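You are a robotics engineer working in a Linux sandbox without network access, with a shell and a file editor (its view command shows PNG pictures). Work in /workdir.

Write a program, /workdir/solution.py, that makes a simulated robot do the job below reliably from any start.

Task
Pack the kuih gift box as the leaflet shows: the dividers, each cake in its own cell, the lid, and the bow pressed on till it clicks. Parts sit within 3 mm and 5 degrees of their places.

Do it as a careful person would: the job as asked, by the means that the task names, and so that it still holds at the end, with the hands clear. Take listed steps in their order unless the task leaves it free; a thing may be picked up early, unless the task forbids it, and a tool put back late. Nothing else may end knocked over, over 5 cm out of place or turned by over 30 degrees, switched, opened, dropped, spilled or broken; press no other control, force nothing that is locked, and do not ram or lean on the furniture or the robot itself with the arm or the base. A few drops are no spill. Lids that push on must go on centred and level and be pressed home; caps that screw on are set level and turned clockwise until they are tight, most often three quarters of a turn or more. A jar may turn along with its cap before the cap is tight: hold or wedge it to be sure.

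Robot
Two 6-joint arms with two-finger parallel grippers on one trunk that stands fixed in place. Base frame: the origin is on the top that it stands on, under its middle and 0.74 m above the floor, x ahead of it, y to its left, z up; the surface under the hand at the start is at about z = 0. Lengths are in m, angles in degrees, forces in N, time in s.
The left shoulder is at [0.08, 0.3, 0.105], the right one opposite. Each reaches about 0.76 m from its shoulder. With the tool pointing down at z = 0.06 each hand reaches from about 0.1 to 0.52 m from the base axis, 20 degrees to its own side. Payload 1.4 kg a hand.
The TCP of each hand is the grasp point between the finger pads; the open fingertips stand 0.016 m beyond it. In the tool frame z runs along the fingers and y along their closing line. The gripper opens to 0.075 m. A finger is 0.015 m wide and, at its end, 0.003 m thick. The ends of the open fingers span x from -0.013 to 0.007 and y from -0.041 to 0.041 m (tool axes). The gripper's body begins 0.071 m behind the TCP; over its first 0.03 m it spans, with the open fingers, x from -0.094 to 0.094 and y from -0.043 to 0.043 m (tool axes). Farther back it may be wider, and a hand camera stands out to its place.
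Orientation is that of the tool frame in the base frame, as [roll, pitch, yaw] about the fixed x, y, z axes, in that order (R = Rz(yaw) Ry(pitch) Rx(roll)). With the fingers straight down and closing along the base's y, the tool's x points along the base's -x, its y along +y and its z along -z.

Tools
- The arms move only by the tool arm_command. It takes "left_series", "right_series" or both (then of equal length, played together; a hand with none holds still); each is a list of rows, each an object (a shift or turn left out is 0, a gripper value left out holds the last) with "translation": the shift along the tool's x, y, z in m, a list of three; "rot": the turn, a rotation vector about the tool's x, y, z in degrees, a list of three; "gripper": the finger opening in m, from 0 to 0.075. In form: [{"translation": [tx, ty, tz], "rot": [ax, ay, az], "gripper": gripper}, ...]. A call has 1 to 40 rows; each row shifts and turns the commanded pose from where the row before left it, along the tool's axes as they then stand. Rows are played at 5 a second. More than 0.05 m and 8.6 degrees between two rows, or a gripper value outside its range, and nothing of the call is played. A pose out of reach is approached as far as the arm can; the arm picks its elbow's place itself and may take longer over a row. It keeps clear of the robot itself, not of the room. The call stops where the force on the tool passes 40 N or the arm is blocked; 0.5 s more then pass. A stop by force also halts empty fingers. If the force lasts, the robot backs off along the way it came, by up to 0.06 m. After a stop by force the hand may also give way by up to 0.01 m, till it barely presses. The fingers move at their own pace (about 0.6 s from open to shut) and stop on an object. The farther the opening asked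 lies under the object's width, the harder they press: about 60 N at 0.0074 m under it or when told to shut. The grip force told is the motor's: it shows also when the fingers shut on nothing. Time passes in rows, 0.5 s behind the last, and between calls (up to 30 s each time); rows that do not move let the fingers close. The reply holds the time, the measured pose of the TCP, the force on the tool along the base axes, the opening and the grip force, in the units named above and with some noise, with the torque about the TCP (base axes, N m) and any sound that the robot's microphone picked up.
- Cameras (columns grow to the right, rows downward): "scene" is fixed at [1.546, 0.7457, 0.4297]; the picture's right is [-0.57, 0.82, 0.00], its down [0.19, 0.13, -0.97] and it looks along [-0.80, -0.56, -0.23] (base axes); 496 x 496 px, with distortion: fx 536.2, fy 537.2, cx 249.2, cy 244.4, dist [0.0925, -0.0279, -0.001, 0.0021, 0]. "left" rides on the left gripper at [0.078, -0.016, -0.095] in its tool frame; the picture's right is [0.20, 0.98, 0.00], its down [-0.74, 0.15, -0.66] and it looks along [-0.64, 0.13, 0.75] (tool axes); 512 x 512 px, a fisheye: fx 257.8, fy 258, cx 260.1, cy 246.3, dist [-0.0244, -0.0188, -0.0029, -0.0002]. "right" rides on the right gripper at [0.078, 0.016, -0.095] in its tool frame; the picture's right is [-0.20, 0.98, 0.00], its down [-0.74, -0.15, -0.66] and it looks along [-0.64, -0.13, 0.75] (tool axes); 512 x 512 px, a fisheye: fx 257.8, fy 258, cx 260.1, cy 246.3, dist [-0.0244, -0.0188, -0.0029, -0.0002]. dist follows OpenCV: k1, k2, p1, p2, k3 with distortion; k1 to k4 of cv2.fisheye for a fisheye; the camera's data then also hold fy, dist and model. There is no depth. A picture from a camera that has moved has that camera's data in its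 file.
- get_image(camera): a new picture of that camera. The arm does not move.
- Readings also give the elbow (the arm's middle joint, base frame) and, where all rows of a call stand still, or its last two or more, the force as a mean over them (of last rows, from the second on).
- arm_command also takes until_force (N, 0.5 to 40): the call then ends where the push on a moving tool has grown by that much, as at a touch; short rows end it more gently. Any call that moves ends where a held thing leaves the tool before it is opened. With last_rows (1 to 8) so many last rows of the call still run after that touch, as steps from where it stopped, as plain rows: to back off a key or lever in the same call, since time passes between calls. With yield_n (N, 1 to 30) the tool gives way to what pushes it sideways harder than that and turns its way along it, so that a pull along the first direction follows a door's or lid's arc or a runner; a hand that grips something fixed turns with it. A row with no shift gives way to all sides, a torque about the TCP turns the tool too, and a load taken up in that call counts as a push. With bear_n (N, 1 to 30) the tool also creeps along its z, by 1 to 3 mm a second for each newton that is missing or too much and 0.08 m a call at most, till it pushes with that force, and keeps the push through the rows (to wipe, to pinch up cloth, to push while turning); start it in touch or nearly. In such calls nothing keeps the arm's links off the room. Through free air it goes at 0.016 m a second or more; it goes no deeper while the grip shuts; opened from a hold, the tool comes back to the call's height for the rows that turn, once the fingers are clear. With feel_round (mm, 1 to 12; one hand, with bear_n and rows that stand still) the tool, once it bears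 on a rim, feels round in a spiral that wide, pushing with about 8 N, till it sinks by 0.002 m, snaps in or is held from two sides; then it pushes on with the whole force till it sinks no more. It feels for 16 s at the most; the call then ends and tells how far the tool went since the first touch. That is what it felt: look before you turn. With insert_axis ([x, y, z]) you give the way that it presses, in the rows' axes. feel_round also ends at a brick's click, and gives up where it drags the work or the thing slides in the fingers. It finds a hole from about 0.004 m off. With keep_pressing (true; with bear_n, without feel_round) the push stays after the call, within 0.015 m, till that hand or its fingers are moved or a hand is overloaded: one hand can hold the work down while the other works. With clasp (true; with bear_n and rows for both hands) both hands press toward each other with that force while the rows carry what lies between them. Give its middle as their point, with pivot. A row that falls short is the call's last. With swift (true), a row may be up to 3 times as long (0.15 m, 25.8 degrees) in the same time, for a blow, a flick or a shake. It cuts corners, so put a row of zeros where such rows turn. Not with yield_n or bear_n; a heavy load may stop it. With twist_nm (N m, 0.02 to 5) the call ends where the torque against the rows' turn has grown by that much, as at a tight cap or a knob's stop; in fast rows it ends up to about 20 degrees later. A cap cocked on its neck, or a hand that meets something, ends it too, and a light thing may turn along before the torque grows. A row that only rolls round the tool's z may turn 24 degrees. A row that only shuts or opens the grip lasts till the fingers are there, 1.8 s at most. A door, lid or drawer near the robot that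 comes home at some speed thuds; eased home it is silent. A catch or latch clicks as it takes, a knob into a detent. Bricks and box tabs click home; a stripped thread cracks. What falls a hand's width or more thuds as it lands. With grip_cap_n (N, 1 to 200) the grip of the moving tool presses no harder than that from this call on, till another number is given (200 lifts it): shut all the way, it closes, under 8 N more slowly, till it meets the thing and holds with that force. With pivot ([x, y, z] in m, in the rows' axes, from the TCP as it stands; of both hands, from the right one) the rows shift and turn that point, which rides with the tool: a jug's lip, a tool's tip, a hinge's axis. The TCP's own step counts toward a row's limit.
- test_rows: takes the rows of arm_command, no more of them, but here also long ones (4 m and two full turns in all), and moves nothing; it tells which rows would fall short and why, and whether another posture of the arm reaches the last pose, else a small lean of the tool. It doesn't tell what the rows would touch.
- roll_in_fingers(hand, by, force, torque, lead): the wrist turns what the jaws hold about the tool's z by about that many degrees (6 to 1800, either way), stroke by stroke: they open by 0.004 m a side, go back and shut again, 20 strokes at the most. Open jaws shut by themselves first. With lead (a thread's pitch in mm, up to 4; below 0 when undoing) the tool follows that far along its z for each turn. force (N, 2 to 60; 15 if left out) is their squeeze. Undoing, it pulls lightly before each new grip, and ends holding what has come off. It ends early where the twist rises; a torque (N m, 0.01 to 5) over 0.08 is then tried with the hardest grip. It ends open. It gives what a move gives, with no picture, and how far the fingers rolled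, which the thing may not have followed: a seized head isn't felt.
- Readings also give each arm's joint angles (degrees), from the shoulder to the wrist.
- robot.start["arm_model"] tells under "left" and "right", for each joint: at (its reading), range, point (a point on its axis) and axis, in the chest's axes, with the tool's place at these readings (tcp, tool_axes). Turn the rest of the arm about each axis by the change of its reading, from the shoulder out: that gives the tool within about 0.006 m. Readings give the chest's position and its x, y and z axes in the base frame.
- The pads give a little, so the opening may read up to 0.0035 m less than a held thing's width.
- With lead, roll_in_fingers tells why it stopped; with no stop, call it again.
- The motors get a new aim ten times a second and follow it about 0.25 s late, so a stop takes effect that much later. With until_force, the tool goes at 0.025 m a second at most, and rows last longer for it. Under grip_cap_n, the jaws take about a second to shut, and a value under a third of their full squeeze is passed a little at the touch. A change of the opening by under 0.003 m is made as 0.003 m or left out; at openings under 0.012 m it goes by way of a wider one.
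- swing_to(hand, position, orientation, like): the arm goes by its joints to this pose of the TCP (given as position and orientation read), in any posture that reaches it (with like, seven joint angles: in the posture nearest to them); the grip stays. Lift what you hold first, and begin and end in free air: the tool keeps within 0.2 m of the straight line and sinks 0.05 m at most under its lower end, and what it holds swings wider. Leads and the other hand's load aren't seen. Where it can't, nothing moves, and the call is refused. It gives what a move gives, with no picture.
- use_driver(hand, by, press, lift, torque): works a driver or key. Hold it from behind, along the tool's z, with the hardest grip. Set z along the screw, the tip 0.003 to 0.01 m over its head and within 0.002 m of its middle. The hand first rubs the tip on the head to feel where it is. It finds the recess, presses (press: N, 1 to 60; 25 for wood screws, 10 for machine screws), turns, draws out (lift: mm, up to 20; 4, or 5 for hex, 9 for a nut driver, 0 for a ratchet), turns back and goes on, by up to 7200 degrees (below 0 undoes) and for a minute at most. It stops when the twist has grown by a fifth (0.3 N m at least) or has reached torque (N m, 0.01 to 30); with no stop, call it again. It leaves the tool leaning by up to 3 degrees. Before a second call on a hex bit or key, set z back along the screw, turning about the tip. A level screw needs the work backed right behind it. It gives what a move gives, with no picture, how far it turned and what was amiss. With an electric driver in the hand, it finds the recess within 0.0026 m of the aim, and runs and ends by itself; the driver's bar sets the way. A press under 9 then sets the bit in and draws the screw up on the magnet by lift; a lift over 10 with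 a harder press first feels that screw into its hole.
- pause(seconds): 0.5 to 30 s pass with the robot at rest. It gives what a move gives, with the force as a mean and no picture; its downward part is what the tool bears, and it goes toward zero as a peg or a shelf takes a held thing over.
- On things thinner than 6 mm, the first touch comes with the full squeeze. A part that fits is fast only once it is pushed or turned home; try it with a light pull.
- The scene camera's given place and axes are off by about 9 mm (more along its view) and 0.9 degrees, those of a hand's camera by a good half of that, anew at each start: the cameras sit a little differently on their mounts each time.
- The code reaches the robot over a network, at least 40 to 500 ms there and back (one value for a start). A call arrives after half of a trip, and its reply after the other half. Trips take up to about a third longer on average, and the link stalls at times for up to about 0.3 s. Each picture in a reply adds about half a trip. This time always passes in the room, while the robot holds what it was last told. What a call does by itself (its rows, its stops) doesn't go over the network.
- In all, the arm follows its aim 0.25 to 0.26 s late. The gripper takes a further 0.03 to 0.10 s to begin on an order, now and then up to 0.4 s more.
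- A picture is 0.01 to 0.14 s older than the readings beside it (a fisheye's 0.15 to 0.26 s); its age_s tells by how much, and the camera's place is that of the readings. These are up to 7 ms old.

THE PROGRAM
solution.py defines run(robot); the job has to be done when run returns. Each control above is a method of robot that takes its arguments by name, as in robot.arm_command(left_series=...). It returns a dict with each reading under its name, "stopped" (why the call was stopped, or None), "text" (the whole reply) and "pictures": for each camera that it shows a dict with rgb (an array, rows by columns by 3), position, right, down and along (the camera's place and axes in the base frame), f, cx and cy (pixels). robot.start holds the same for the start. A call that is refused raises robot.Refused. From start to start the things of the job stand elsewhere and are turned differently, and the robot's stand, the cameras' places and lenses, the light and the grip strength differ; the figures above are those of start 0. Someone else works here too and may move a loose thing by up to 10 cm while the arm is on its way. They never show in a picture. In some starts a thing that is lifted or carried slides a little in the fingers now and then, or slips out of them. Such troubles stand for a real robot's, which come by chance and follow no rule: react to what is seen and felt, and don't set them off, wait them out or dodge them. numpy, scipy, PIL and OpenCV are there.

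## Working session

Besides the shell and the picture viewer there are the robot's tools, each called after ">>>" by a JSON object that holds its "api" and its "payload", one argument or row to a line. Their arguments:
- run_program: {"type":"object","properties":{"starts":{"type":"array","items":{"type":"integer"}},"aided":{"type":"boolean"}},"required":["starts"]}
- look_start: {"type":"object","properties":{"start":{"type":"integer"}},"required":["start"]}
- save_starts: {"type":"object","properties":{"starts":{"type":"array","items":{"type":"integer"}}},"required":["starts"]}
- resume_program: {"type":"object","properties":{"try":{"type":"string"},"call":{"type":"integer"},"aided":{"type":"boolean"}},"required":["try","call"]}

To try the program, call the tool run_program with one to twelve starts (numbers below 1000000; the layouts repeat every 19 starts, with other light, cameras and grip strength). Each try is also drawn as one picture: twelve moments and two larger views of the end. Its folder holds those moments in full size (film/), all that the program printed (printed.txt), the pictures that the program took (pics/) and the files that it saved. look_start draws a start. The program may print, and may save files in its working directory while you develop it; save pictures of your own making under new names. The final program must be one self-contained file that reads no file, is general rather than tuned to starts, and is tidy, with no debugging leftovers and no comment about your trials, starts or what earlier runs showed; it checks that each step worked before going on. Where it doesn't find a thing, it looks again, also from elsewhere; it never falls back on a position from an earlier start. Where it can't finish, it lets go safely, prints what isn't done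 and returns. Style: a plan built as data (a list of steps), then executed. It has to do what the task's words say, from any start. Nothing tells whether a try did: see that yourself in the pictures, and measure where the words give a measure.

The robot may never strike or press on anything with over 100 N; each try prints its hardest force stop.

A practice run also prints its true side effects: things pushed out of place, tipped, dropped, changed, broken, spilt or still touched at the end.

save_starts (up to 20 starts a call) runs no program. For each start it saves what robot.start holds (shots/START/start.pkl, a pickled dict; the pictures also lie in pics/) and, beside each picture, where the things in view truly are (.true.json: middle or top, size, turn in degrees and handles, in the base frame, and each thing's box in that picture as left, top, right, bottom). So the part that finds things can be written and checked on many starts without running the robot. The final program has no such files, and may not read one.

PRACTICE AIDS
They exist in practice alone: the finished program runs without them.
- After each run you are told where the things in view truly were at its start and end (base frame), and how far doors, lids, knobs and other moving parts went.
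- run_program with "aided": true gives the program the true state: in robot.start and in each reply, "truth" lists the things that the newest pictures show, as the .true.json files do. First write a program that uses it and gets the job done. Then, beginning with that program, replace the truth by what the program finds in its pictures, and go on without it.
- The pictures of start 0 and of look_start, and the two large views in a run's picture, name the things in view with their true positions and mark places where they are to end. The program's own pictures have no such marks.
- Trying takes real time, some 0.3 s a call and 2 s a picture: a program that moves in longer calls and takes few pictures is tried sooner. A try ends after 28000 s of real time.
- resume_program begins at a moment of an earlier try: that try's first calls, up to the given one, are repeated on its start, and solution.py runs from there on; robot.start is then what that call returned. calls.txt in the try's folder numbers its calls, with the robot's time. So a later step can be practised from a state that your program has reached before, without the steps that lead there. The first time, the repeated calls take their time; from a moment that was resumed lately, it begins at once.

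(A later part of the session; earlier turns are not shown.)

```bash
cd /workdir/dev; cat src/j_work.py src/k_plan.py
```

```text
# ---------------------------------------------------------------- the work

TRIES = 7
SET_DOWN = spread(1.5, 1.5, 1.5, 1, 1, 2)       # how far a thing may move as the fingers shut on it or let it go
ON_TABLE = spread(2, 2, .3, .1, .1, 1.5)


class Packer(Planner):
    """Does the steps of the plan, and checks each."""

    def confirm(self, arm, *things):
        """Makes sure by a picture that these things are there, and about where they were thought to be."""
        expected = [thing.pose for thing in things]
        self.look(arm, *things)
        for thing, pose in zip(things, expected):
            if thing.missed or thing.seen < self.looks - 1:
                raise Setback(f'the {thing.kind} is not seen', thing)
            if thing.parent is not arm.tool and self.astray(thing, pose, .012, 10 * DEG):
                raise Setback(f'the {thing.kind} is not where it was')

    @staticmethod
    def astray(thing, pose, *limits):
        """Whether a thing is farther from a pose than a distance or an angle, in all turns of its symmetry."""
        spin = yaw_of(inv(pose) @ thing.pose)
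        spin -= wrap(spin, thing.period) * (thing.period > 45 * DEG)
        return (apart(pose @ about(2, spin), thing.pose) > limits).any()

    def shift_tool(self, arm, *goals, stride=.01):
        if arm.line(*goals, stride=stride):
            raise Setback('the hand was stopped')

    def lower(self, arm, *goals, within=6 * MM, stride=.004):
        """Lowers a held part slowly, and makes sure that it has not come to rest on something."""
        self.shift_tool(arm, *goals, stride=stride)
        if (arm.pose - goals[-1])[2, 3] > within:
            raise Setback(f'the {arm.held.kind} is caught on its way down')

    def back_off(self, arm):
        """Lifts the tool clear: straight up, or backward too where the reach runs out."""
        upward = raised(arm.pose, .05)
        if arm.strain(arm.joints_for(upward)) < .6:
            self.shift_tool(arm, upward)
        else:
            self.shift_tool(arm, *[raised(arm.pose, *lift) for lift in PICK_LIFTS[1:]], stride=.008)

    def clear(self, arm):
        """Backs off if the tool is down among the things."""
        if arm.pose[2, 3] < .07 + .025 * (self.lid.parent is self.box):
            self.back_off(arm)

    @staticmethod
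    def grips(arm, hold):
        """Whether the shut fingers have a thing of the right width between them."""
        if hold.shut:
            return arm.opening < hold.width + 4 * MM and (arm.opening > hold.shut + MM or arm.squeeze > 2)
        return .35 * hold.width < arm.opening < hold.width + 4 * MM and arm.squeeze > 5

    def seize(self, arm, thing, grasp):
        """Brings the open fingers round a thing, looking on the way, and shuts them."""
        hold, gape = HOLDS[thing.kind], self.gape(thing)
        wide = hold.width + hold.spare
        self.go(self.use(arm), arm.joints_for(raised(thing.pose @ grasp, *PICK_LIFTS[-1])), grip=wide)
        if gape < wide:
            arm.grip(gape)
        self.confirm(arm, thing)
        self.shift_tool(arm, raised(thing.pose @ grasp, *PICK_LIFTS[1]))
        self.confirm(arm, thing)
        arm.settle(thing.pose @ grasp, MM * (1 + arm.strain(arm.q)))
        if hold.shut:
            arm.grip(hold.width + RUN_UP)
        arm.grip(hold.shut, hold.force)
        if not self.grips(arm, hold):
            arm.grip(gape)
            raise Setback(f'the grip on the {thing.kind} is amiss', thing)
        arm.held, thing.taken_at = thing, arm.pose
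        squared = untwist(inv(arm.pose) @ thing.pose @ grasp) * [1, 0, 1, 0, 1, 0]
        thing.put(arm.tool, arm.pose @ twist(squared) @ inv(grasp), np.zeros(6))
        self.belief.loosen(thing, .6 * thing.play())

    def release(self, arm, parent, spare=8 * MM):
        thing, arm.held = arm.held, None
        thing.put(parent, thing.pose, SET_DOWN)
        arm.grip(HOLDS[thing.kind].width + spare)

    def lay_flat(self, thing, doubt, parent=None):
        pose = thing.pose
        thing.put(parent, flat(*pose[:2, 3], yaw_of(pose), self.level(thing.kind, pose)), doubt)

    def slide(self, haul):
        """Takes the box by its wall, and leads it over the table."""
        arm = haul.arm
        self.seize(arm, self.box, haul.grasp)
        self.shift_tool(arm, *raised(haul.poses[1:], 1.5 * MM), haul.poses[-1], stride=.012)
        self.release(arm, None, 14 * MM)
        self.lay_flat(self.box, ON_TABLE)
        self.back_off(arm)
        self.confirm(arm, self.box)

    def tug(self, haul):
        """Takes a divider by its tip, swings the rack with it and draws it along its slot."""
        arm, divider, rack = haul.arm, haul.thing, self.rack
        self.seize(arm, divider, haul.grasp)
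        rack.home = rack.pose if rack.home is None else rack.home
        poses = haul.poses @ inv(haul.poses[0]) @ arm.pose
        arm.line(*poses[1:], stride=.006)
        arm.line(arm.pose)
        self.release(arm, None, 14 * MM)
        rack.local = divider.pose @ inv(haul.after[divider])
        self.lay_flat(rack, spread(6, 2, .3, .1, .1, 2))
        divider.put(rack, rack.pose @ haul.after[divider], IN_RACK * [3, 2, 1, 4, 1, 4])
        self.back_off(arm)
        self.confirm(arm, divider)

    def stroke(self, haul):
        """Draws the lid along with a fingertip that bears lightly on it."""
        arm, lid, grasp = self.use(haul.arm), self.lid, haul.grasp
        self.go(arm, arm.joints_for(raised(lid.pose @ grasp, *PICK_LIFTS[-1])), grip=haul.opening)
        self.confirm(arm, lid)
        self.shift_tool(arm, raised(lid.pose @ grasp, *PICK_LIFTS[1]))
        self.confirm(arm, lid)
        start = lid.pose
        arm.settle(raised(start @ grasp, 6 * MM), MM)
        self.shift_tool(arm, raised(start @ grasp, -10 * MM), stride=.004)
        if abs(arm.pose - start @ grasp)[2, 3] > 4.5 * MM:
            raise Setback('the fingertip has missed the lid', lid)
        touch = arm.pose
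        stopped = arm.line(*raised(haul.path[1:] @ inv(haul.path[0]) @ start @ grasp, -10 * MM), stride=.007)
        lid.put(None, frame((arm.pose - touch)[:3, 3] * [1, 1, 0]) @ start, ROUGH / 2)
        if stopped:
            raise Setback('the hand was stopped', lid)
        self.back_off(arm)
        self.inspect(lid)

    def stage(self, parts, hauls=()):
        """Slides the box to where these parts go in with ease, and out of the way of these hauls."""
        stand = self.stand(parts, hauls)
        if stand:
            drag, turn = stand
            if (apart(drag.path[0], drag.path[-1]) > (.008, 2 * DEG)).any():
                self.slide(drag)
            self.box.relabel(turn)

    def draw_dividers(self, parts):
        """Brings far dividers within reach; the box makes way if need be."""
        self.stage(parts, self.tugs(self.box))
        for _ in range(6):
            hauls = self.tugs()
            if not hauls:
                return
            self.tug(hauls[0])

    def draw_lid(self, parts):
        """Brings a far lid within reach, stroke by stroke; the box makes way if need be."""
        for _ in range(4):
            if self.lid_lack(self.lid.pose) < .02:
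                return
            haul, unhindered = self.lid_haul(), self.lid_haul(self.box)
            lack = self.lid_lack(haul.path[-1]) if haul else np.inf
            if unhindered and self.lid_lack(unhindered.path[-1]) < lack - .015:
                self.stage(parts, [unhindered])
                haul = self.lid_haul()
            if haul is None:
                return
            self.stroke(haul)

    def bearing(self, way, offset):
        """The tool pose that has the held part at its place, but for an offset in the place's axes."""
        return self.seat(way.thing, way.place) @ offset @ inv(way.thing.local)

    def seat(self, thing, place):
        """A place in the base frame; the bow's goes by the lid as it truly sits."""
        pose = self.box.pose @ place
        return frame(apply(self.lid.pose, [(0, 0, STUD_FOOT)])[0], pose[:3, :3]) if thing is self.bow else pose

    def set_cake(self, way):
        arm = way.arm
        self.shift_tool(arm, self.bearing(way, shift(z=.04)))
        self.confirm(arm, way.thing, self.box)
        self.lower(arm, self.bearing(way, shift(z=.038)), self.bearing(way, shift(z=.004)), stride=.008)
        arm.settle(self.bearing(way, shift(z=MM)), .7 * MM)
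        self.release(arm, self.box)
        self.lay_flat(way.thing, ON_TABLE, self.box)

    def slot_divider(self, way):
        """Dips the far end in behind the rim, leads it to the far wall and lowers the near end after it."""
        arm, ahead = way.arm, -np.sign(way.grasp[0, 0])

        def pose(height, along, dip):
            far_end = shift(ahead * LENGTH / 2)
            dipped = far_end @ about(1, ahead * dip * DEG) @ inv(far_end)
            return self.bearing(way, shift(ahead * along, 0, height - FLOOR) @ dipped)

        self.shift_tool(arm, pose(.05, -.009, 2), pose(.036, -.009, 4.5))
        for height in (.033, .032):
            self.confirm(arm, way.thing, self.box)
            arm.settle(pose(height, -.009, 4.5), MM, .12)
        heights = FLOOR + np.arange(0, .011, MM)
        q = arm.joints_for(np.array([pose(height, 0, 0) for height in heights]))
        low = heights[np.argmax(np.r_[self.room(arm, q, .011)[:-1] > MM, True])]
        self.shift_tool(arm, pose(.032, .002, 4.5), stride=.004)
        self.lower(arm, pose(.031, .003, 0), pose(.02, .003, 0))
        home = pose(low - 2 * MM, .002, 0)
        self.lower(arm, home, within=14 * MM)
        short = (arm.pose - home)[2, 3] - 2 * MM
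        if short > 3 * MM:      # the far end hangs low in the fingers, and has met the floor first
            dip = -short / (LENGTH / 2 + abs(way.grasp[0, 3])) / DEG
            self.lower(arm, pose(low - 2 * MM + short, .002, dip), within=7 * MM)
        self.release(arm, self.box)
        way.thing.put(self.box, self.box.pose @ way.place, IN_SLOTS)

    def press_on(self, way):
        """Lowers the lid or the bow onto its seat, centred and level; the lid is pressed home as it is held."""
        arm, under = way.arm, self.lid if way.thing is self.bow else self.box
        aside = self.dice.uniform(-1, 1, 2) * min(self.setbacks, 2) * .7 * MM
        self.shift_tool(arm, self.bearing(way, shift(z=.024)))
        for height in (.02, .017 if way.thing is self.bow else .019):
            self.confirm(arm, way.thing, under)
            arm.settle(self.bearing(way, shift(*aside, height)), .6 * MM, way.thing.shape.radius)
        goal = self.bearing(way, shift(*aside, .004))
        self.shift_tool(arm, goal, stride=.004)
        short = (arm.pose - goal)[:3, 3]
        if short[2] > 6 * MM or norm(short[:2]) > 4.5 * MM:
            raise Setback(f'the {way.thing.kind} is caught on its way down', way.thing, under)
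        self.clicked = arm.press(8 if way.thing is self.lid else 2) and way.thing is self.bow
        self.release(arm, self.box, 12 * MM)
        self.belief.loosen(way.thing, ASKEW / 2)

    def click_bow(self):
        """Presses on the bow's top with the shut fingertips till it clicks."""
        top = lambda: apply(self.bow.pose, [(0, 0, self.bow.shape.high[2])])[0]
        arm, pose = self.poke(top())
        self.go(self.use(arm), arm.joints_for(raised(pose, .03)))
        arm.grip(0, 20)
        self.confirm(arm, self.bow, self.lid)
        pose = frame(top() - (pose @ [.003, 0, .0145, 0])[:3], pose[:3, :3])
        arm.settle(raised(pose, .005))
        self.shift_tool(arm, pose)
        self.clicked = arm.press(37)
        self.back_off(arm)
        self.look(arm, self.bow, self.lid)

    def sits(self, part):
        """Whether a part is seen at its place; before saying no, looks again from elsewhere."""
        thing, within = self.packed.get(part), (2 if part.family == 'cake' else 3.5) * MM
        if thing is None or thing.parent is not self.box:
            return False
        for again in (False, True):
            if again or thing.seen != self.looks or part.family == 'divider':
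                self.inspect(thing)
            if part.family == 'divider':
                ends = apply(inv(self.box.pose @ part.place) @ thing.pose, brick((-.085, .085), [0], [HEIGHT]))
                if (abs(ends[:, 1:] - [0, HEIGHT]) < 3.5 * MM).all():
                    thing.put(self.box, self.box.pose @ part.place, SNUG)
                    return True
            elif thing is self.lid:
                if self.lid_is_home():
                    return True
            elif not self.astray(thing, self.seat(thing, part.place), within, 3.5 * DEG):
                return True
        return False

    def lid_is_home(self):
        """The lid lies low and level only with the rim inside it; then it also tells where the box stands."""
        lid, box = self.lid, self.box
        level = flat(*lid.pose[:2, 3], yaw_of(lid.pose), LID_SEAT)
        if self.astray(lid, level, 3 * MM, 2 * DEG) or self.astray(lid, box.pose, .05, 20 * DEG):
            return False
        box.local = shift(*(level - box.pose)[:2, 3]) @ box.local
        lid.put(box, level, 3 * SNUG)
        return True

    def choose(self, part, ahead):
        """A way to put a part in; the lid or the box is first brought within reach where that is needed."""
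        way = self.way(part)
        if part.kind == 'lid' and self.lid.parent is None and not (way and way.cost < 1.5):
            self.draw_lid([part])
            way = self.way(part)
        if way is None:
            self.stage([part, *ahead])
            way = self.way(part)
        if way is None:
            raise Setback(f'there is no way to take the {part.kind} to its place', *self.spares(part))
        return way

    def bring(self, part, way):
        """Takes a part and brings it to its place."""
        arm, thing = way.arm, way.thing
        if arm.held is None:
            self.seize(arm, thing, way.grasp)
            self.packed[part] = thing
            self.back_off(arm)
            self.confirm(arm, thing)
        self.go(self.use(arm), arm.joints_for(self.bearing(way, shift(z=PUT_LIFTS[-1][0]))))
        self.confirm(arm, thing, self.lid if thing is self.bow else self.box)
        dict(divider=self.slot_divider, cake=self.set_cake, lid=self.press_on, bow=self.press_on)[part.family](way)
        self.back_off(arm)
        self.look(arm, thing, *[self.box] * (not self.covered(self.box)))

    def pack(self, part, ahead):
        """Puts a part in its place, unless it is there, and checks it; those ahead count if the box must move."""
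        if not self.sits(part):
            self.bring(part, self.choose(part, ahead))
            if not self.sits(part):
                raise Setback(f'the {part.kind} does not sit right')
        if part.kind == 'bow' and not self.clicked:
            self.click_bow()
            if not (self.clicked and self.sits(part)):
                raise Setback('the bow has not clicked home')

    def recover(self, doubted):
        """Gets the hands clear after a setback, and looks for what is in doubt."""
        for arm in self.arms:
            thing = arm.held
            if thing:
                arm.send(arm.aim[None].repeat(4, 0))
            if thing is self.box:
                self.release(arm, None, 14 * MM)
                self.lay_flat(thing, ON_TABLE)
            elif thing and not self.grips(arm, HOLDS[thing.kind]):
                arm.held, doubted = None, {thing, *doubted}
                self.lay_flat(thing, ROUGH)
            self.clear(arm)
        for thing in doubted:
            arm = self.holder(thing)
            if arm and thing is not self.bow:       # the round bow can hang askew without showing it
                self.park(arm)
                if self.look(arm, thing):
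                    continue
            if arm:
                self.put_back(arm)
            self.inspect(thing)

    def put_back(self, arm):
        """Returns a held part to where it was taken from."""
        thing = arm.held
        self.go(self.use(arm), arm.joints_for(raised(thing.taken_at, *PICK_LIFTS[-1])))
        self.shift_tool(arm, *[raised(thing.taken_at, *lift) for lift in PICK_LIFTS[1::-1]], stride=.004)
        self.release(arm, None)
        self.lay_flat(thing, 3 * ON_TABLE)
        self.back_off(arm)

    def persist(self, job, *details):
        """Does a job, and takes it up afresh after a setback."""
        doubted = None
        for self.setbacks in range(TRIES):
            try:
                if doubted is not None:
                    self.recover(doubted)
                return job(self, *details)
            except (Setback, self.robot.Refused) as setback:
                print('Setback:', setback)
                doubted = getattr(setback, 'doubted', ())
        raise Setback('too many setbacks')

    def let_go(self):
        """Puts back what a hand still holds, and tucks both arms in."""
        for arm in self.arms:
            try:
                self.persist(Packer.withdraw, arm)
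            except Setback:
                print(f'The {arm.side} arm could not be tucked in.')

    def withdraw(self, arm):
        if arm.held:
            self.put_back(arm)
        self.clear(arm)
        self.park(arm)
# ---------------------------------------------------------------- the plan

@dataclass(eq=False)
class Part:
    """One part of the leaflet: its picture's number, its kind and its place in the box's axes."""
    picture: int
    kind: str
    place: np.ndarray

    @property
    def family(self):
        return self.kind.split()[-1]


@dataclass
class Step:
    """One step of the plan: what it is called, the packer's job that does it, and that job's arguments."""
    title: str
    job: Callable
    details: tuple = ()


def in_cell(picture, tint, column, row):
    return Part(picture, tint + ' cake', shift(column * PITCH, row * PITCH, FLOOR))


def packing(parts, later=()):
    """A step for each of these parts; they and the later ones are to go in with the box in one place."""
    return [Step(f'put in the {part.kind} of picture {part.picture}', Packer.pack, (part, [*parts[k + 1:], *later]))
            for k, part in enumerate(parts)]


DIVIDERS = [Part(2, 'yellow divider', flat(0, PITCH / 2, 0, FLOOR)),
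            Part(2, 'yellow divider', flat(0, -PITCH / 2, 0, FLOOR)),
            Part(3, 'white divider', flat(PITCH / 2, 0, np.pi / 2, FLOOR)),
            Part(3, 'white divider', flat(-PITCH / 2, 0, np.pi / 2, FLOOR))]
CAKES = [in_cell(4, 'yellow', 1, 1), in_cell(4, 'pink', 0, 1), in_cell(4, 'blue', -1, 1),
         in_cell(5, 'red', 0, 0), in_cell(5, 'green', 1, 0), in_cell(5, 'green', -1, 0),
         in_cell(6, 'blue', 1, -1), in_cell(6, 'pink', 0, -1), in_cell(6, 'yellow', -1, -1)]
LID = Part(7, 'lid', shift(z=LID_SEAT))
BOW = Part(8, 'bow', shift(z=LID_SEAT + STUD_FOOT))

PLAN = [
    Step('lift the hands', Packer.rise),
    Step('find everything', Packer.survey),
    Step('draw far dividers within reach', Packer.draw_dividers, (DIVIDERS,)),
    Step('stand the box for the dividers', Packer.stage, (DIVIDERS,)),
    *packing(DIVIDERS),
    Step('draw a far lid within reach', Packer.draw_lid, ([*CAKES, LID, BOW],)),
    Step('stand the box for the cakes', Packer.stage, ([*CAKES, LID, BOW],)),
    *packing(CAKES, [LID, BOW]),
    *[Step(f'check the {cake.kind} of picture {cake.picture} again', Packer.pack, (cake, [])) for cake in CAKES],
    Step('press the lid on', Packer.pack, (LID, [BOW])),
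    Step('press the bow on till it clicks', Packer.pack, (BOW, [])),
]


def run(robot):
    packer, left = Packer(robot), list(PLAN)
    try:
        while left:
            packer.persist(left[0].job, *left[0].details)
            left.pop(0)
    except Setback as setback:
        print(f'Gave up: {setback}. Not done:', '; '.join(step.title for step in left))
    packer.let_go()
    if not left:
        print('The box is packed.')
```

```bash
cd /workdir/dev; cat src/h_moves.py src/f_arm.py
```

```text
# ---------------------------------------------------------------- getting about

def leaning(tilt):
    """The tool pointing down and ahead along x, tilted by so many degrees from upright."""
    return about(1, np.pi - np.asarray(tilt) * DEG)


def raised(poses, up, back=0.):
    return shift(z=up) @ poses @ shift(z=-back)


def stance(arm, heading, out, up, tilt):
    """The posture with the TCP at this heading (degrees), distance and height from the arm's base."""
    facing = frame(arm.chain.base) @ about(2, np.asarray(heading) * DEG)
    return arm.chain.joints(facing @ shift(out, 0, up) @ leaning(tilt))


TUCKED = (.2, .32, 45)
# Where each hand looks from when things are sought: heading toward the other arm, distance, height, tilt.
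LOOKOUTS = [(0, .22, .32, 45), (35, .28, .25, 22), (65, .27, .25, 22), (35, .3, .32, 50), (-10, .28, .25, 22)]
FAR_LOOKOUTS = [(heading, out, up, tilt) for out, up, tilt in ((.45, .2, 40), (.3, .17, 10), (.56, .16, 45))
                for heading in (20, 45, -5, 70, -30, 90)]
TRAVEL = np.array([.45, .35, .3, .2, .15, .1])      # roughly how far each joint carries the hand (m a radian)


class Mover(World):
    """Moves the arms so that they keep clear of everything."""

    def __init__(self, robot):
        super().__init__(robot)
        self.dice = np.random.default_rng(1)

    def room(self, arm, q, opening=None, but=(), load=None, alone=False):
        """The least gap between the arm in each posture, with its load, and anything else."""
        balls, other = arm.balls(q, opening), self.other(arm)
        hand, own = balls[..., :-9, :], balls[..., -9:-6, :]
        balls = np.delete(balls, -9, -2)
        if load is not None:
            balls = np.concatenate([carry(arm.flange.pose_at(q) @ load[1], load[0].bulk.balls), balls], -2)
        theirs = other.balls(other.q)[np.r_[0, 1, -25:0]]
        gaps = [(balls[..., 2] - balls[..., 3]).min(-1), TRUNK.gap(np.eye(4), np.delete(balls, [-8, -7], -2))]
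        for some, more, spare in [(hand, own, .01)] + [(balls[..., ::2, :], theirs, .05)] * (not alone):
            apart = norm(some[..., :, None, :3] - more[..., None, :, :3]) - some[..., 3:] - more[..., None, :, 3]
            gaps.append(apart.min((-1, -2)) - spare)
        for thing in self.found(arm.held, *but):
            gaps.append(thing.bulk.gap(thing.pose, balls) - .008 * (thing is self.leaflet))
        return np.min(gaps, 0)

    def route(self, arm, goal, margin=.014):
        """The shortest clear way to a posture over straight stretches of the joints, or None."""
        load = arm.held and (arm.held, arm.held.local)
        ends = np.array([arm.q, goal])
        tools, rooms = arm.flange.pose_at(ends), self.room(arm, ends, load=load)
        lifted = [arm.joints_for(raised(tools, up, back))
                  for up, back in ((.02, .02), (.04, 0), (.05, .05), (.1, .05), (.15, .15))]
        headings = np.sort(ends[:, 0]) / DEG + [-40, 40]
        drawn = stance(arm, *self.dice.uniform([headings[0], .2, .1, 10], [headings[1], .55, .35, 55], (40, 4)).T)
        drawn[:, 4:] = self.dice.random((40, 1)) * ends[self.dice.integers(2, size=40), 4:]
        stops = np.concatenate([*lifted, stance(arm, ends[:, 0] / DEG, *TUCKED), drawn])
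        stops = stops[np.isfinite(arm.strain(stops))]
        stops = np.r_[ends, stops[self.room(arm, stops, load=load) > margin]]
        lengths = norm((stops[:, None] - stops) * TRAVEL) + .03
        checked = set()
        while True:
            before = dijkstra(lengths, indices=1, return_predecessors=True)[1]
            if before[0] < 0:
                return None
            way = [0]
            while way[-1] != 1:
                way.append(before[way[-1]])
            for a, b in set(zip(way, way[1:])) - checked:
                q = np.linspace(stops[a], stops[b], int(lengths[a, b] / .012) + 2)
                away = norm(arm.flange.pose_at(q)[:, None, :3, 3] - tools[:, :3, 3])
                if (self.room(arm, q, load=load) < np.minimum((rooms - MM + .15 * away).min(1), margin)).any():
                    lengths[a, b] = lengths[b, a] = 0
                    break
                checked.add((a, b))
            else:
                return stops[way[1:]]

    def go(self, arm, goal, grip=None):
        """Travels to a posture."""
        way = self.route(arm, goal)
        if way is None:
            raise Setback('no clear way')
        for q in way:
            if arm.follow([q], .025 if arm.held else .04, free=True, grip=grip):
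                raise Setback('the arm was stopped on its way')

    def park(self, arm):
        """Tucks an arm in, turned away from the other one."""
        q = stance(arm, np.array([40, 25, 10, -5, -20, -35]) * np.sign(arm.chain.base[1]), *TUCKED)
        q = q[np.argmax(np.minimum(self.room(arm, q), .025))]
        if norm(q - arm.q) > .1:
            self.go(arm, q)

    def use(self, arm):
        """Gets the other arm out of this one's way."""
        self.park(self.other(arm))
        return arm

    def rise(self):
        """Lifts both hands from where they start, before anything is known of the table."""
        for arm in self.arms:
            arm.follow([stance(arm, arm.q[0] / DEG, *place) for place in ((.33, .2, 15), (.22, .32, 45))], .04)

    def scan(self, lookouts, done):
        """Looks from one lookout after the other until done says so."""
        for arm in self.arms:
            for k, (heading, *place) in enumerate(lookouts):
                q = stance(arm, -heading * np.sign(arm.chain.base[1]), *place)
                if done():
                    return True
                if np.isfinite(arm.strain(q)) and self.room(arm, q, .075) > .02 and self.route(arm, q) is not None:
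                    self.go(arm, q, grip=None if arm.held else (.075, .05, .03, .015)[k % 4])
                    self.look(arm)
            self.go(arm, stance(arm, 0, *TUCKED))
        return done()

    def vantages(self, arm, point):
        """Postures from which this hand's camera has the point in free view, the best first."""
        heading = np.arctan2(*(point - arm.chain.base)[1::-1])
        turn, tilt, far = self.dice.uniform([-40, 0, .2], [40, 55, .5], (300, 3)).T
        poses = (frame(point) @ about(2, heading + turn * DEG) @ leaning(tilt)
                 @ frame(far[:, None] * [.25, 0, -.97] - arm.camera.local[:3, 3]))
        q = arm.joints_for(poses)
        cost = arm.strain(q) + 8 * far + tilt / 60 + self.dice.random(300) * .5 + 3 * (arm.held is not None)
        best = np.argsort(cost)[:min(40, np.isfinite(cost).sum())]
        best = best[self.room(arm, q[best]) > .025]
        return [(cost[k], arm, q[k]) for k in best]

    def inspect(self, thing):
        """Looks at a thing from close by, from elsewhere if need be, and at last all over the table."""
        for _ in range(3):
            choices = [choice for arm in self.arms for choice in self.vantages(arm, thing.pose[:3, 3])[:1]]
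            if choices:
                _, arm, q = min(choices, key=lambda choice: choice[0])
                self.go(self.use(arm), q)
                if self.look(arm, thing):
                    return
        thing.missed = True
        if thing.parent is self.box:
            thing.put(None, thing.pose, ROUGH)
        if not any(self.scan(lookouts, lambda: not thing.missed) for lookouts in (LOOKOUTS, FAR_LOOKOUTS)):
            raise Setback(f'the {thing.kind} is nowhere to be seen')

    def survey(self):
        """Finds everything, and learns on the way how the arms and cameras truly stand.

        Where the pictures do not agree well with one another, it begins again from the better guess at the wrists.
        """
        for enough in (.81, .78, .74, .7):
            self.forget()
            self.scan(LOOKOUTS, lambda: False)
            if min(np.mean(arm.merits or [0]) for arm in self.arms) > enough:
                break
        else:
            raise Setback('the pictures do not agree')
        if self.leaflet.found:
            self.scan(FAR_LOOKOUTS, lambda: all(thing.found for thing in self.things))
        missing = [thing.kind for thing in self.things if not thing.found]
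        if missing:
            raise Setback('not found: ' + ', '.join(missing))
# ---------------------------------------------------------------- moving

class Setback(Exception):
    """A move or a check did not go as meant; the things in doubt are looked for and the step is tried afresh."""

    def __init__(self, what, *doubted):
        super().__init__(what)
        self.doubted = doubted


FRICTION = np.array([.14, .35, .13, .2, .22, .17]) * DEG     # how far each joint trails its command
STIFFNESS = 550                                              # of the arm in touch (N a metre)


class Arm(Eye):
    """One arm. Poses are true ones in the base frame, except aim: the commanded pose, as the robot reads it."""

    def __init__(self, robot, belief, side):
        super().__init__(belief, side, robot.start)
        self.robot, self.aim, self.lead = robot, self.told(robot.start), np.zeros(6)
        self.held, self.reply, self.clicks, self.shunned = None, robot.start, 0, []
        self.camera_y = round(self.camera.local[1, 3] / MM)

    @property
    def q(self):
        return self.flange.q

    @property
    def pose(self):
        return self.tool.pose

    @property
    def force(self):
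        return np.array(self.reply.get(self.side + '_mean force', self.reply[self.side + '_ft_force']))

    @property
    def squeeze(self):
        return self.reply[self.side + '_grip_force']

    def joints_for(self, poses):
        return self.flange.joints_for(poses)

    def strain(self, q):
        """How awkward each posture is: 0 at best, infinite where a joint is at its end or the reach runs out."""
        room = np.minimum(q - self.chain.low, self.chain.high - q) / DEG
        room[..., 2] = np.minimum(room[..., 2], (q[..., 2] / DEG - 10) / 2)
        dislike = sum(6 * np.exp(-(norm(q - shunned) / .25) ** 2) for shunned in self.shunned)
        return np.where(room.min(-1) > 1, (4 / (np.maximum(room, 1) + 3)).sum(-1) - .4 + dislike, np.inf)

    def balls(self, q, opening=None):
        """Balls that fill the hand and the arm's links in each posture."""
        opening = self.opening if opening is None else opening
        hand = carry(self.flange.pose_at(q), hand_balls(round(opening / MM), self.camera_y))
        parts = np.array([0, .4, .7, 1, 1.2, 1.45, 1.7, 2, 2.5])
        links = np.maximum(1 - abs(parts[:, None] - np.arange(4)), 0) @ self.chain.links(q)
        radii = np.broadcast_to(np.array([50, 40, 40, 55, 65, 55, 45, 42, 42])[:, None] * MM, links.shape[:-1] + (1,))
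        return np.concatenate([hand, np.concatenate([links, radii], -1)], -2)

    def send(self, poses, grip=None, **options):
        """Commands these poses, one a row; tells why the robot stopped short, if it did."""
        steps = untwist(inv(np.r_[[self.aim], poses[:-1]]) @ poses)
        rows = [dict(translation=step[:3].tolist(), rot=(step[3:] / DEG).tolist()) for step in steps]
        if grip is not None:
            rows[0]['gripper'] = float(np.clip(grip, 0, .075))
        for first in range(0, len(rows), 40):
            self.reply = self.robot.arm_command(**{self.side + '_series': rows[first:first + 40]}, **options)
            self.aim = poses[min(first + 40, len(rows)) - 1]
            self.moved(self.chain.joints(self.told(self.reply)))
            self.opening = self.reply[self.side + '_width']
            self.clicks += any(sound in str(self.reply.get('heard')) for sound in ('snap', 'click'))
            balked = 'out of reach' in self.reply['text']
            if balked:
                self.shunned.append(self.chain.joints(poses[-1]))
            if self.reply['stopped'] or balked:
                self.aim, self.lead = self.told(self.reply), np.zeros(6)
                return self.reply['stopped'] or 'out of reach'

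    def follow(self, path, stride, free=False, **options):
        """Moves through these postures by at most stride a row, leading each joint by its friction."""
        path = np.r_[[self.q], path]
        fine = np.concatenate([np.linspace(a, b, 12)[1:] for a, b in zip(path, path[1:])])
        start, leads = self.chain.joints(self.aim), [self.lead]
        for change in np.diff(fine, axis=0, prepend=path[:1]):
            leads.append(np.clip(leads[-1] + 3 * change, -FRICTION, FRICTION))
        fine = np.r_[[start], fine + leads[1:] + np.linspace(1, 0, len(fine))[:, None] * (start - self.q - self.lead)]
        poses = self.chain.tool(fine)
        steps = untwist(inv(poses[:-1]) @ poses[1:])
        way = np.r_[0, np.cumsum(np.maximum(norm(steps[:, :3]) / stride,
                                            norm(steps[:, 3:]) / min(stride * 5, 7.5 * DEG)) + 1e-9)]
        marks = np.linspace(0, way[-1], int(way[-1]) + 2)[1:]
        if way[-1] > 2:
            marks = np.r_[marks[0] / 3, marks[:-1], marks[-1] - marks[0] / 3, marks[-1]]
        rows = np.stack([np.interp(marks, way, joint) for joint in fine.T], -1)
        rows = np.r_[rows, rows[-1:].repeat(2 * free, 0)]
        self.lead = leads[-1]
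        stopped = self.send(self.chain.tool(rows), **options)
        if free and not stopped:
            self.aim = self.chain.tool(rows[-1] + .3 * (self.q + self.lead - rows[-1]))
        return stopped

    def line(self, *goals, stride=.01, **options):
        """Moves the tool straight to each of these poses in turn."""
        poses = [between(a, b, np.linspace(0, 1, 9)[1:]) for a, b in zip([self.pose, *goals], goals)]
        path = self.joints_for(np.concatenate(poses) @ inv(self.tool.local))
        if path[-1, 2] < 2 * DEG or (path[3:] < self.chain.low).any() or (path[3:] > self.chain.high).any():
            raise Setback('the way is out of reach')
        return self.follow(path, stride, **options)

    def miss(self, goal, lever=.04):
        """How far the tool is from a pose; height counts half, a turn as it shows at the end of the lever."""
        return np.hypot(norm((goal - self.pose)[:3, 3] * [1, 1, .5]), lever * apart(goal, self.pose)[1])

    def settle(self, goal, within=.8 * MM, lever=.04):
        """Brings the tool to rest closely at a pose in free air."""
        for _ in range(5):
            if self.miss(goal, lever) < within:
                return
            if self.line(goal, free=True) or (self.pose - goal)[2, 3] > 5 * MM and self.force[2] > 10:
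                raise Setback('the hand met something')

    def press(self, force):
        """Leans straight down, harder and harder, till the tool bears this force or something clicks."""
        clicks = self.clicks
        for _ in range(16):
            depth = np.clip((force + 2 - self.force[2]) / STIFFNESS, 3 * MM, 8 * MM)
            stopped = self.send((shift(z=-depth) @ self.aim)[None].repeat(3, 0))
            if stopped or self.clicks > clicks or self.force[2] > force:
                break
        self.send(between(self.aim, shift(z=-2 * MM) @ self.told(self.reply), [.25, .5, .75, 1]))
        return self.clicks > clicks

    def grip(self, opening, force=200):
        """Moves the fingers till they rest, pressing with no more than this force."""
        self.send(self.aim[None].repeat(2 if force > 8 else 5, 0), grip=opening, grip_cap_n=force)
        for _ in range(4):
            before = self.opening
            if abs(before - opening) < 1.6 * MM or self.squeeze > min(force, 40) * .7:
                break
            self.send(self.aim[None].repeat(2, 0))
            if abs(self.opening - before) < .4 * MM:
                break
```

```bash
cd /workdir/dev; cat src/d_belief.py src/e_eye.py; cat rl.py res.sh lg.sh f.sh
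```

```text
# ---------------------------------------------------------------- what is known

class Belief:
    """One Kalman filter over the errors of both arms, their cameras and the places of all things."""

    def __init__(self):
        self.cover, self.members = np.zeros((0, 0)), {}

    def join(self, member, sigma):
        known = len(self.cover)
        self.cover = np.pad(self.cover, (0, len(sigma)))
        self.members[member], member.slot = sigma, slice(known, len(self.cover))
        self.loosen(member, sigma)

    def forget(self):
        """Doubts everything again as at the start."""
        for member, sigma in self.members.items():
            member.forget()
            self.loosen(member, sigma, keep=0)

    def loosen(self, member, sigma, keep=1.):
        """Adds doubt to a member's part of the state; keep is how much of the old error lasts."""
        self.cover[member.slot] *= keep
        self.cover[:, member.slot] *= keep
        self.cover[member.slot, member.slot] += covariance(sigma)

    def fuse(self, J, weight, pull):
        """Takes in a measurement of J @ state that is given in information form."""
        PJ = self.cover @ J.T
        gain = PJ @ np.linalg.inv(np.eye(len(J)) + weight @ J @ PJ)
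        self.cover = self.cover - gain @ weight @ PJ.T
        self.cover = (self.cover + self.cover.T) / 2
        for member in self.members:
            member.correct(gain[member.slot] @ pull)


class Node:
    """A pose that is held relative to a parent node (None: the robot's base frame)."""

    def __init__(self, belief, parent, local, sigma):
        self.belief, self.parent, self.local, self.first = belief, parent, local, (parent, local)
        belief.join(self, sigma)

    @property
    def pose(self):
        return self.local if self.parent is None else self.parent.pose @ self.local

    def jacobian(self):
        """How the node moves, as a twist in the base frame, with each number of the filter's state."""
        J = np.zeros((6, len(self.belief.cover))) if self.parent is None else self.parent.jacobian()
        J[:, self.slot] += adjoint(self.pose)
        return J

    def correct(self, change):
        self.local = self.local @ twist(change)

    def forget(self):
        self.parent, self.local = self.first

    def relabel(self, turn):
        """Turns the node's axes about their z, as a symmetric thing allows."""
        cover, A = self.belief.cover, adjoint(about(2, -turn))
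        self.local = self.local @ about(2, turn)
        cover[self.slot] = A @ cover[self.slot]
        cover[:, self.slot] = cover[:, self.slot] @ A.T

    def put(self, parent, pose, sigma):
        """Starts afresh at this pose in the base frame, riding on another parent."""
        self.parent, self.local = parent, pose if parent is None else inv(parent.pose) @ pose
        self.belief.loosen(self, sigma, keep=0)


class Chain:
    """An arm's nominal kinematics, in closed form and for stacks of poses.

    Joints: heading, shoulder (from upright), elbow (from straight), wrist pitch, wrist yaw, roll.
    """

    def __init__(self, model, chest):
        joints = [0, 1, 3, 4, 5, 6]
        points, axes = np.array(model['point'])[joints] + chest, np.array(model['axis'])[joints]
        tool = frame(np.array(model['tcp']) + chest, np.array(model['tool_axes']).T)
        wrist = points[5] + axes[5] * ((points[4] - points[5]) @ axes[5])
        self.base = points[0] * [1, 1, 0]
        self.shoulder = np.array([norm((points[1] - points[0])[:2]), points[1, 2]])
        self.lengths = norm(np.diff([*points[1:4], wrist], axis=0))
        self.tip = (tool[:3, 3] - wrist) @ tool[:3, :3]
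        sense = np.sign([axes[0, 2], 1, 1, 1, axes[4] @ tool[:3, 0], axes[5] @ tool[:3, 2]])
        travel = (np.array(model['range']).T - model['at'])[:, joints] * DEG
        self.low, self.high = np.sort(self.joints(tool) + sense * travel, axis=0)

    def joints(self, tool):
        """The joint angles for a tool pose; the elbow is straight (0) where it is out of reach."""
        wrist = tool[..., :3, 3] - tool[..., :3, :3] @ self.tip - self.base
        heading = np.arctan2(wrist[..., 1], wrist[..., 0])
        M = about(2, -heading) @ tool
        pitch = np.arctan2(M[..., 0, 2], M[..., 2, 2]) % (2 * np.pi)
        upper, fore, last = self.lengths
        r = norm(wrist[..., :2]) - self.shoulder[0] - last * np.sin(pitch)
        z = wrist[..., 2] - self.shoulder[1] - last * np.cos(pitch)
        elbow = np.arccos(np.clip((r * r + z * z - upper ** 2 - fore ** 2) / (2 * upper * fore), -1, 1))
        lean = np.arctan2(r, z) - np.arctan2(fore * np.sin(elbow), upper + fore * np.cos(elbow))
        return np.stack([heading, lean, elbow, pitch - lean - elbow, -np.arcsin(np.clip(M[..., 1, 2], -1, 1)),
                         np.arctan2(M[..., 1, 0], M[..., 1, 1])], -1)

    def links(self, q):
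        """The places of the shoulder, the elbow and the two wrist joints."""
        angles = np.cumsum(q[..., 1:4], -1)
        steps = self.lengths[:, None] * np.stack([np.sin(angles), np.cos(angles)], -1)
        r, z = np.moveaxis(self.shoulder + np.tri(4, 3, -1) @ steps, -1, 0)
        return self.base + np.stack([r * np.cos(q[..., :1]), r * np.sin(q[..., :1]), z], -1)

    def tool(self, q):
        turn = about(2, q[..., 0]) @ about(1, q[..., 1:4].sum(-1)) @ about(0, q[..., 4]) @ about(2, q[..., 5])
        return frame(self.links(q)[..., 3, :]) @ turn @ frame(self.tip)

    def loads(self, q):
        """The weight's torque on each joint (N m), roughly."""
        links, heading = self.links(q), np.stack([np.cos(q[..., 0]), np.sin(q[..., 0])], -1)
        hand = apply(self.tool(q), [(-.03, 0, -.09)])
        r = (np.concatenate([links, hand], -2)[..., :2] * heading[..., None, :]).sum(-1)
        weights = np.array([0, 10, 7, 6, 7])
        return np.stack([(r[..., k + 1:] - r[..., k:k + 1]) @ weights[k + 1:] for k in range(3)], -1)


class Flange:
    """The tool as it truly stands for given motor angles: joint offsets, sag and a shifted base."""

    LASH = .08 * DEG
    USUAL = np.array([0, .2, -.3, 0, 0, 0, .05, .055, .3]) * DEG     # six joint offsets, and three sags a N m

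    def __init__(self, belief, chain, q):
        self.chain, self.q, self.lash, self.errors = chain, q, 0., self.USUAL
        self.base = Node(belief, None, frame(chain.base + [.0028, 0, -.0018]) @ about(1, -.75 * DEG),
                         spread(2, 2, 2, .2, .2, .1))
        belief.join(self, np.array([.5, .4, .4, 2.8, 1.8, 2.6, .03, .03, .1]) * DEG)
        # The arm is set up so that joint offsets leave the TCP in place when it points down at mid reach.
        middle = chain.joints(frame(chain.base + [.33, 0, .1]) @ about(1, np.pi))
        self.pinned = (chain.tool(middle + 1e-6 * np.eye(6)) - chain.tool(middle))[:, :3, 3].T / 1e-6

    def correct(self, change):
        self.errors = self.errors + change

    def forget(self):
        """The wrist's offsets are the large ones: what was learnt of them stays as the first guess."""
        self.errors = np.r_[self.USUAL[:3], self.errors[3:6], self.USUAL[6:]]

    def bent(self, q):
        """True minus read joint angles."""
        return self.errors[:6] + (self.errors[6:] * self.chain.loads(q)) @ np.eye(3, 6, 1) + self.lash * np.eye(6)[0]

    def mounting(self):
        return self.base.pose @ frame(-self.chain.base - self.pinned @ self.errors[:6])

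    def pose_at(self, q):
        return self.mounting() @ self.chain.tool(q + self.bent(q))

    def joints_for(self, pose):
        q = self.chain.joints(inv(self.mounting()) @ pose)
        return q - self.bent(q - self.bent(q))

    @property
    def pose(self):
        return self.pose_at(self.q)

    def jacobian(self):
        poses = self.mounting() @ self.chain.tool(self.q + self.bent(self.q) + 1e-6 * np.eye(7, 6, -1))
        screws = untwist(poses[1:] @ inv(poses[0])).T / 1e-6
        J = self.base.jacobian()
        J[:, self.slot] = np.c_[screws - np.eye(6, 3) @ self.pinned, screws[:, 1:4] * self.chain.loads(self.q)]
        return J
IN_PADS = spread(3, .4, 3, .5, 3, .5)           # how far a held thing may slide unnoticed, in the tool's axes


class Thing(Node):
    """A thing on the table. Its pose counts once it is found; it is missed while it is not seen where it was."""

    def __init__(self, belief, kind):
        super().__init__(belief, None, np.eye(4), np.zeros(6))
        self.kind, self.shape, self.bulk = kind, SHAPES[kind], BULKS[kind]
        self.found, self.missed, self.seen, self.merit = False, False, -2, 0.
        self.family, self.taken_at, self.home = kind.split()[-1], None, None
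        self.period = PERIODS.get(kind, 90) * DEG

    def put(self, parent, pose, sigma):
        super().put(parent, pose, sigma)
        self.shape = (TOPS if isinstance(parent, Thing) and self.kind in TOPS else SHAPES)[self.kind]

    def forget(self):
        super().forget()
        self.found = self.missed = False

    def play(self):
        """The ways in which a held thing may slide in the pads, in its own axes; the lid may also spin."""
        own = spread(.3, .3, .3, .1, .1, 3 * (self.kind == 'lid'))
        return np.c_[adjoint(inv(self.local)) * IN_PADS, np.diag(own)]

    def squeeze(self, opening):
        """A cake or the bow gives way between the pads."""
        if self.family in ('cake', 'bow'):
            shape = SHAPES[self.kind]
            self.shape = shape.squeezed(self.local[1, :3], np.clip(opening / 2 / shape.high[1], .5, 1))


GROUND = Shape([('table', brick((-1500, 1500), (-1500, 1500), (-10, 0)))])
WOBBLE = spread(.6, .6, .6, .15, .15, .15)      # what the arm's model leaves unexplained in a new posture
BLUR = spread(.25, .25, .25, .12, .12, .12)     # what a match gets wrong however clear the picture is
NUDGE = spread(3, 3, .3, .1, .1, 3)             # how far a resting thing may have been pushed unnoticed


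class Eye:
    """One hand's tool and camera as nodes of the filter."""

    def __init__(self, belief, side, start):
        self.belief, self.side = belief, side
        self.chain = Chain(start['arm_model'][side], np.round(start['chest position'], 3))
        picture = start['pictures'][side]
        axes = np.array([picture['right'], picture['down'], picture['along']]).T
        read = self.told(start)
        self.flange = Flange(belief, self.chain, self.chain.joints(read))
        self.tool = Node(belief, self.flange, np.eye(4), WOBBLE)
        mount = inv(read) @ frame(picture['position'], Rotation.from_matrix(axes).as_matrix())
        self.camera = Node(belief, self.tool, mount, spread(3.5, 3.5, 3.5, .5, .5, .5))
        self.opening, self.balance, self.view, self.merits = start[side + '_width'], PALETTE[0], None, []

    def told(self, reply):
        turn = Rotation.from_euler('xyz', reply[self.side + '_orientation'], degrees=True)
        return frame(reply[self.side + '_position'], turn.as_matrix())

    def moved(self, q):
        """Takes in new motor angles: the gears' play changes sides and the unexplained error fades."""
        flange, change = self.flange, q - self.flange.q
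        flange.q, flange.lash = q, np.clip(flange.lash - change[0], -flange.LASH, flange.LASH)
        keep = np.exp(-norm(change) / .6)
        self.tool.local = twist(keep * untwist(self.tool.local))
        self.belief.loosen(self.tool, WOBBLE * np.sqrt(1 - keep ** 2), keep)

    def take(self, picture, empty):
        """Makes a picture the current view; empty fingers in it tell how the camera sits."""
        self.view = View(picture, self.camera.pose, self.balance)
        self.balance, hand = self.view.balance, hand_shape(round(self.opening / MM * 2) / 2)
        if empty:
            match = self.match(self.tool, hand, [], spread(.3, .3, .3, .1, .1, .1))
            if match.share > .5:
                self.accept(self.tool, match, spread(.5, .3, .5, .5, .5, .5))
        self.view.cover(hand, inv(self.camera.local))

    def relation(self, node):
        """How a node's pose as the camera sees it depends on the filter's state."""
        return adjoint(inv(node.pose)) @ (node.jacobian() - self.camera.jacobian())

    def scene(self, things):
        seen_from = inv(self.camera.pose)
        return [(GROUND, seen_from)] + [(thing.shape, seen_from @ thing.pose) for thing in things]

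    def match(self, node, shape, others, slack, start=None):
        J = self.relation(node)
        doubt = J @ self.belief.cover @ J.T + covariance(slack)
        return Match(self.view, shape, inv(self.camera.pose) @ node.pose, doubt, self.scene(others), start)

    def accept(self, node, match, blur=BLUR, slack=None):
        """Feeds a match to the filter. One that disagrees with it is put down to the thing having moved."""
        J, soften = self.relation(node), np.linalg.inv(np.eye(6) + match.weight * blur ** 2)
        weight, pull = soften @ match.weight, soften @ match.pull
        doubt = J @ self.belief.cover @ J.T
        scaled = np.linalg.solve(np.eye(6) + weight @ doubt, pull)
        rest = match.offset - doubt @ scaled
        match.surprise = scaled @ doubt @ scaled + rest @ weight @ rest
        if slack is not None and match.surprise > 20:
            self.belief.loosen(node, slack)
        self.belief.fuse(J, weight, pull)
"""rl.py RUN k look0 look1: replays a try from checkpoint k with the current code, as far as the calls agree."""
from harness import *
import os,re
run,k,a,b=sys.argv[1],sys.argv[2],int(sys.argv[3]),int(sys.argv[4])
R=Replay(f'/workdir/runs/{run}/rec.pkl');W=load(f'/workdir/runs/{run}/ck_{k}.pkl',R)
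m=re.search(r"resume='(.*?)'",open(f'/workdir/runs/{run}/solution.py').read())
first=int(re.search(r'CK \w+ (\d+)',open(f'/workdir/runs/{run}/log.txt').read()).group(1)) if m else 0
R.n=CFG['base']-first;CFG.update(base=first,out='/tmp/rp');os.makedirs('/tmp/rp',exist_ok=True)
old=World.look
def look(W,arm,*w):
    r=old(W,arm,*w)
    if W.looks>=b:raise Replay.End()
    return r
World.look=look
try:steps(W,range(int(k),len(PLAN)))
except (Replay.End,Setback) as e:print('end',e)
for l in LOG:
    if not l.startswith(' ') and not(l.startswith('look') and int(l.split()[1])<a):print(l[:200])
#!/bin/bash
# res.sh RUN k0 [k1]: builds a solution that resumes at step k0
cd /workdir/dev; sed "s/RUN/$1/; s/K0/$2/g; s/K1/${3:-30}/" xr.py > /tmp/xr.py; python3 build.py /tmp/xr.py; grep "CK $2 " ../runs/$1/log.txt
#!/bin/bash
# lg.sh RUN from-pattern n : compact log
sed 's/ miss.*//; s/stopped in row \([0-9]*\) ([a-z ]*): the held thing left the tool.*/LEFT@\1/; s/; the commanded pose.*//; s/lag \[[^]]*\] //; s/  */ /g; s/\[ /[/g' ../runs/$1/log.txt | grep -A${3:-30} -m1 -- "$2" | cut -c1-${W:-150}
#!/bin/bash
sed -n "$2,$3p" ../runs/$1/log.txt | sed 's/stopped in row \([0-9]*\) ([a-z ]*): the held thing left the tool.*/LEFT@\1/; s/; the commanded pose.*//; s/lag \[[^]]*\] //; s/  */ /g; s/\[ /[/g; s/inhand.*//' | cut -c1-${W:-140}
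```

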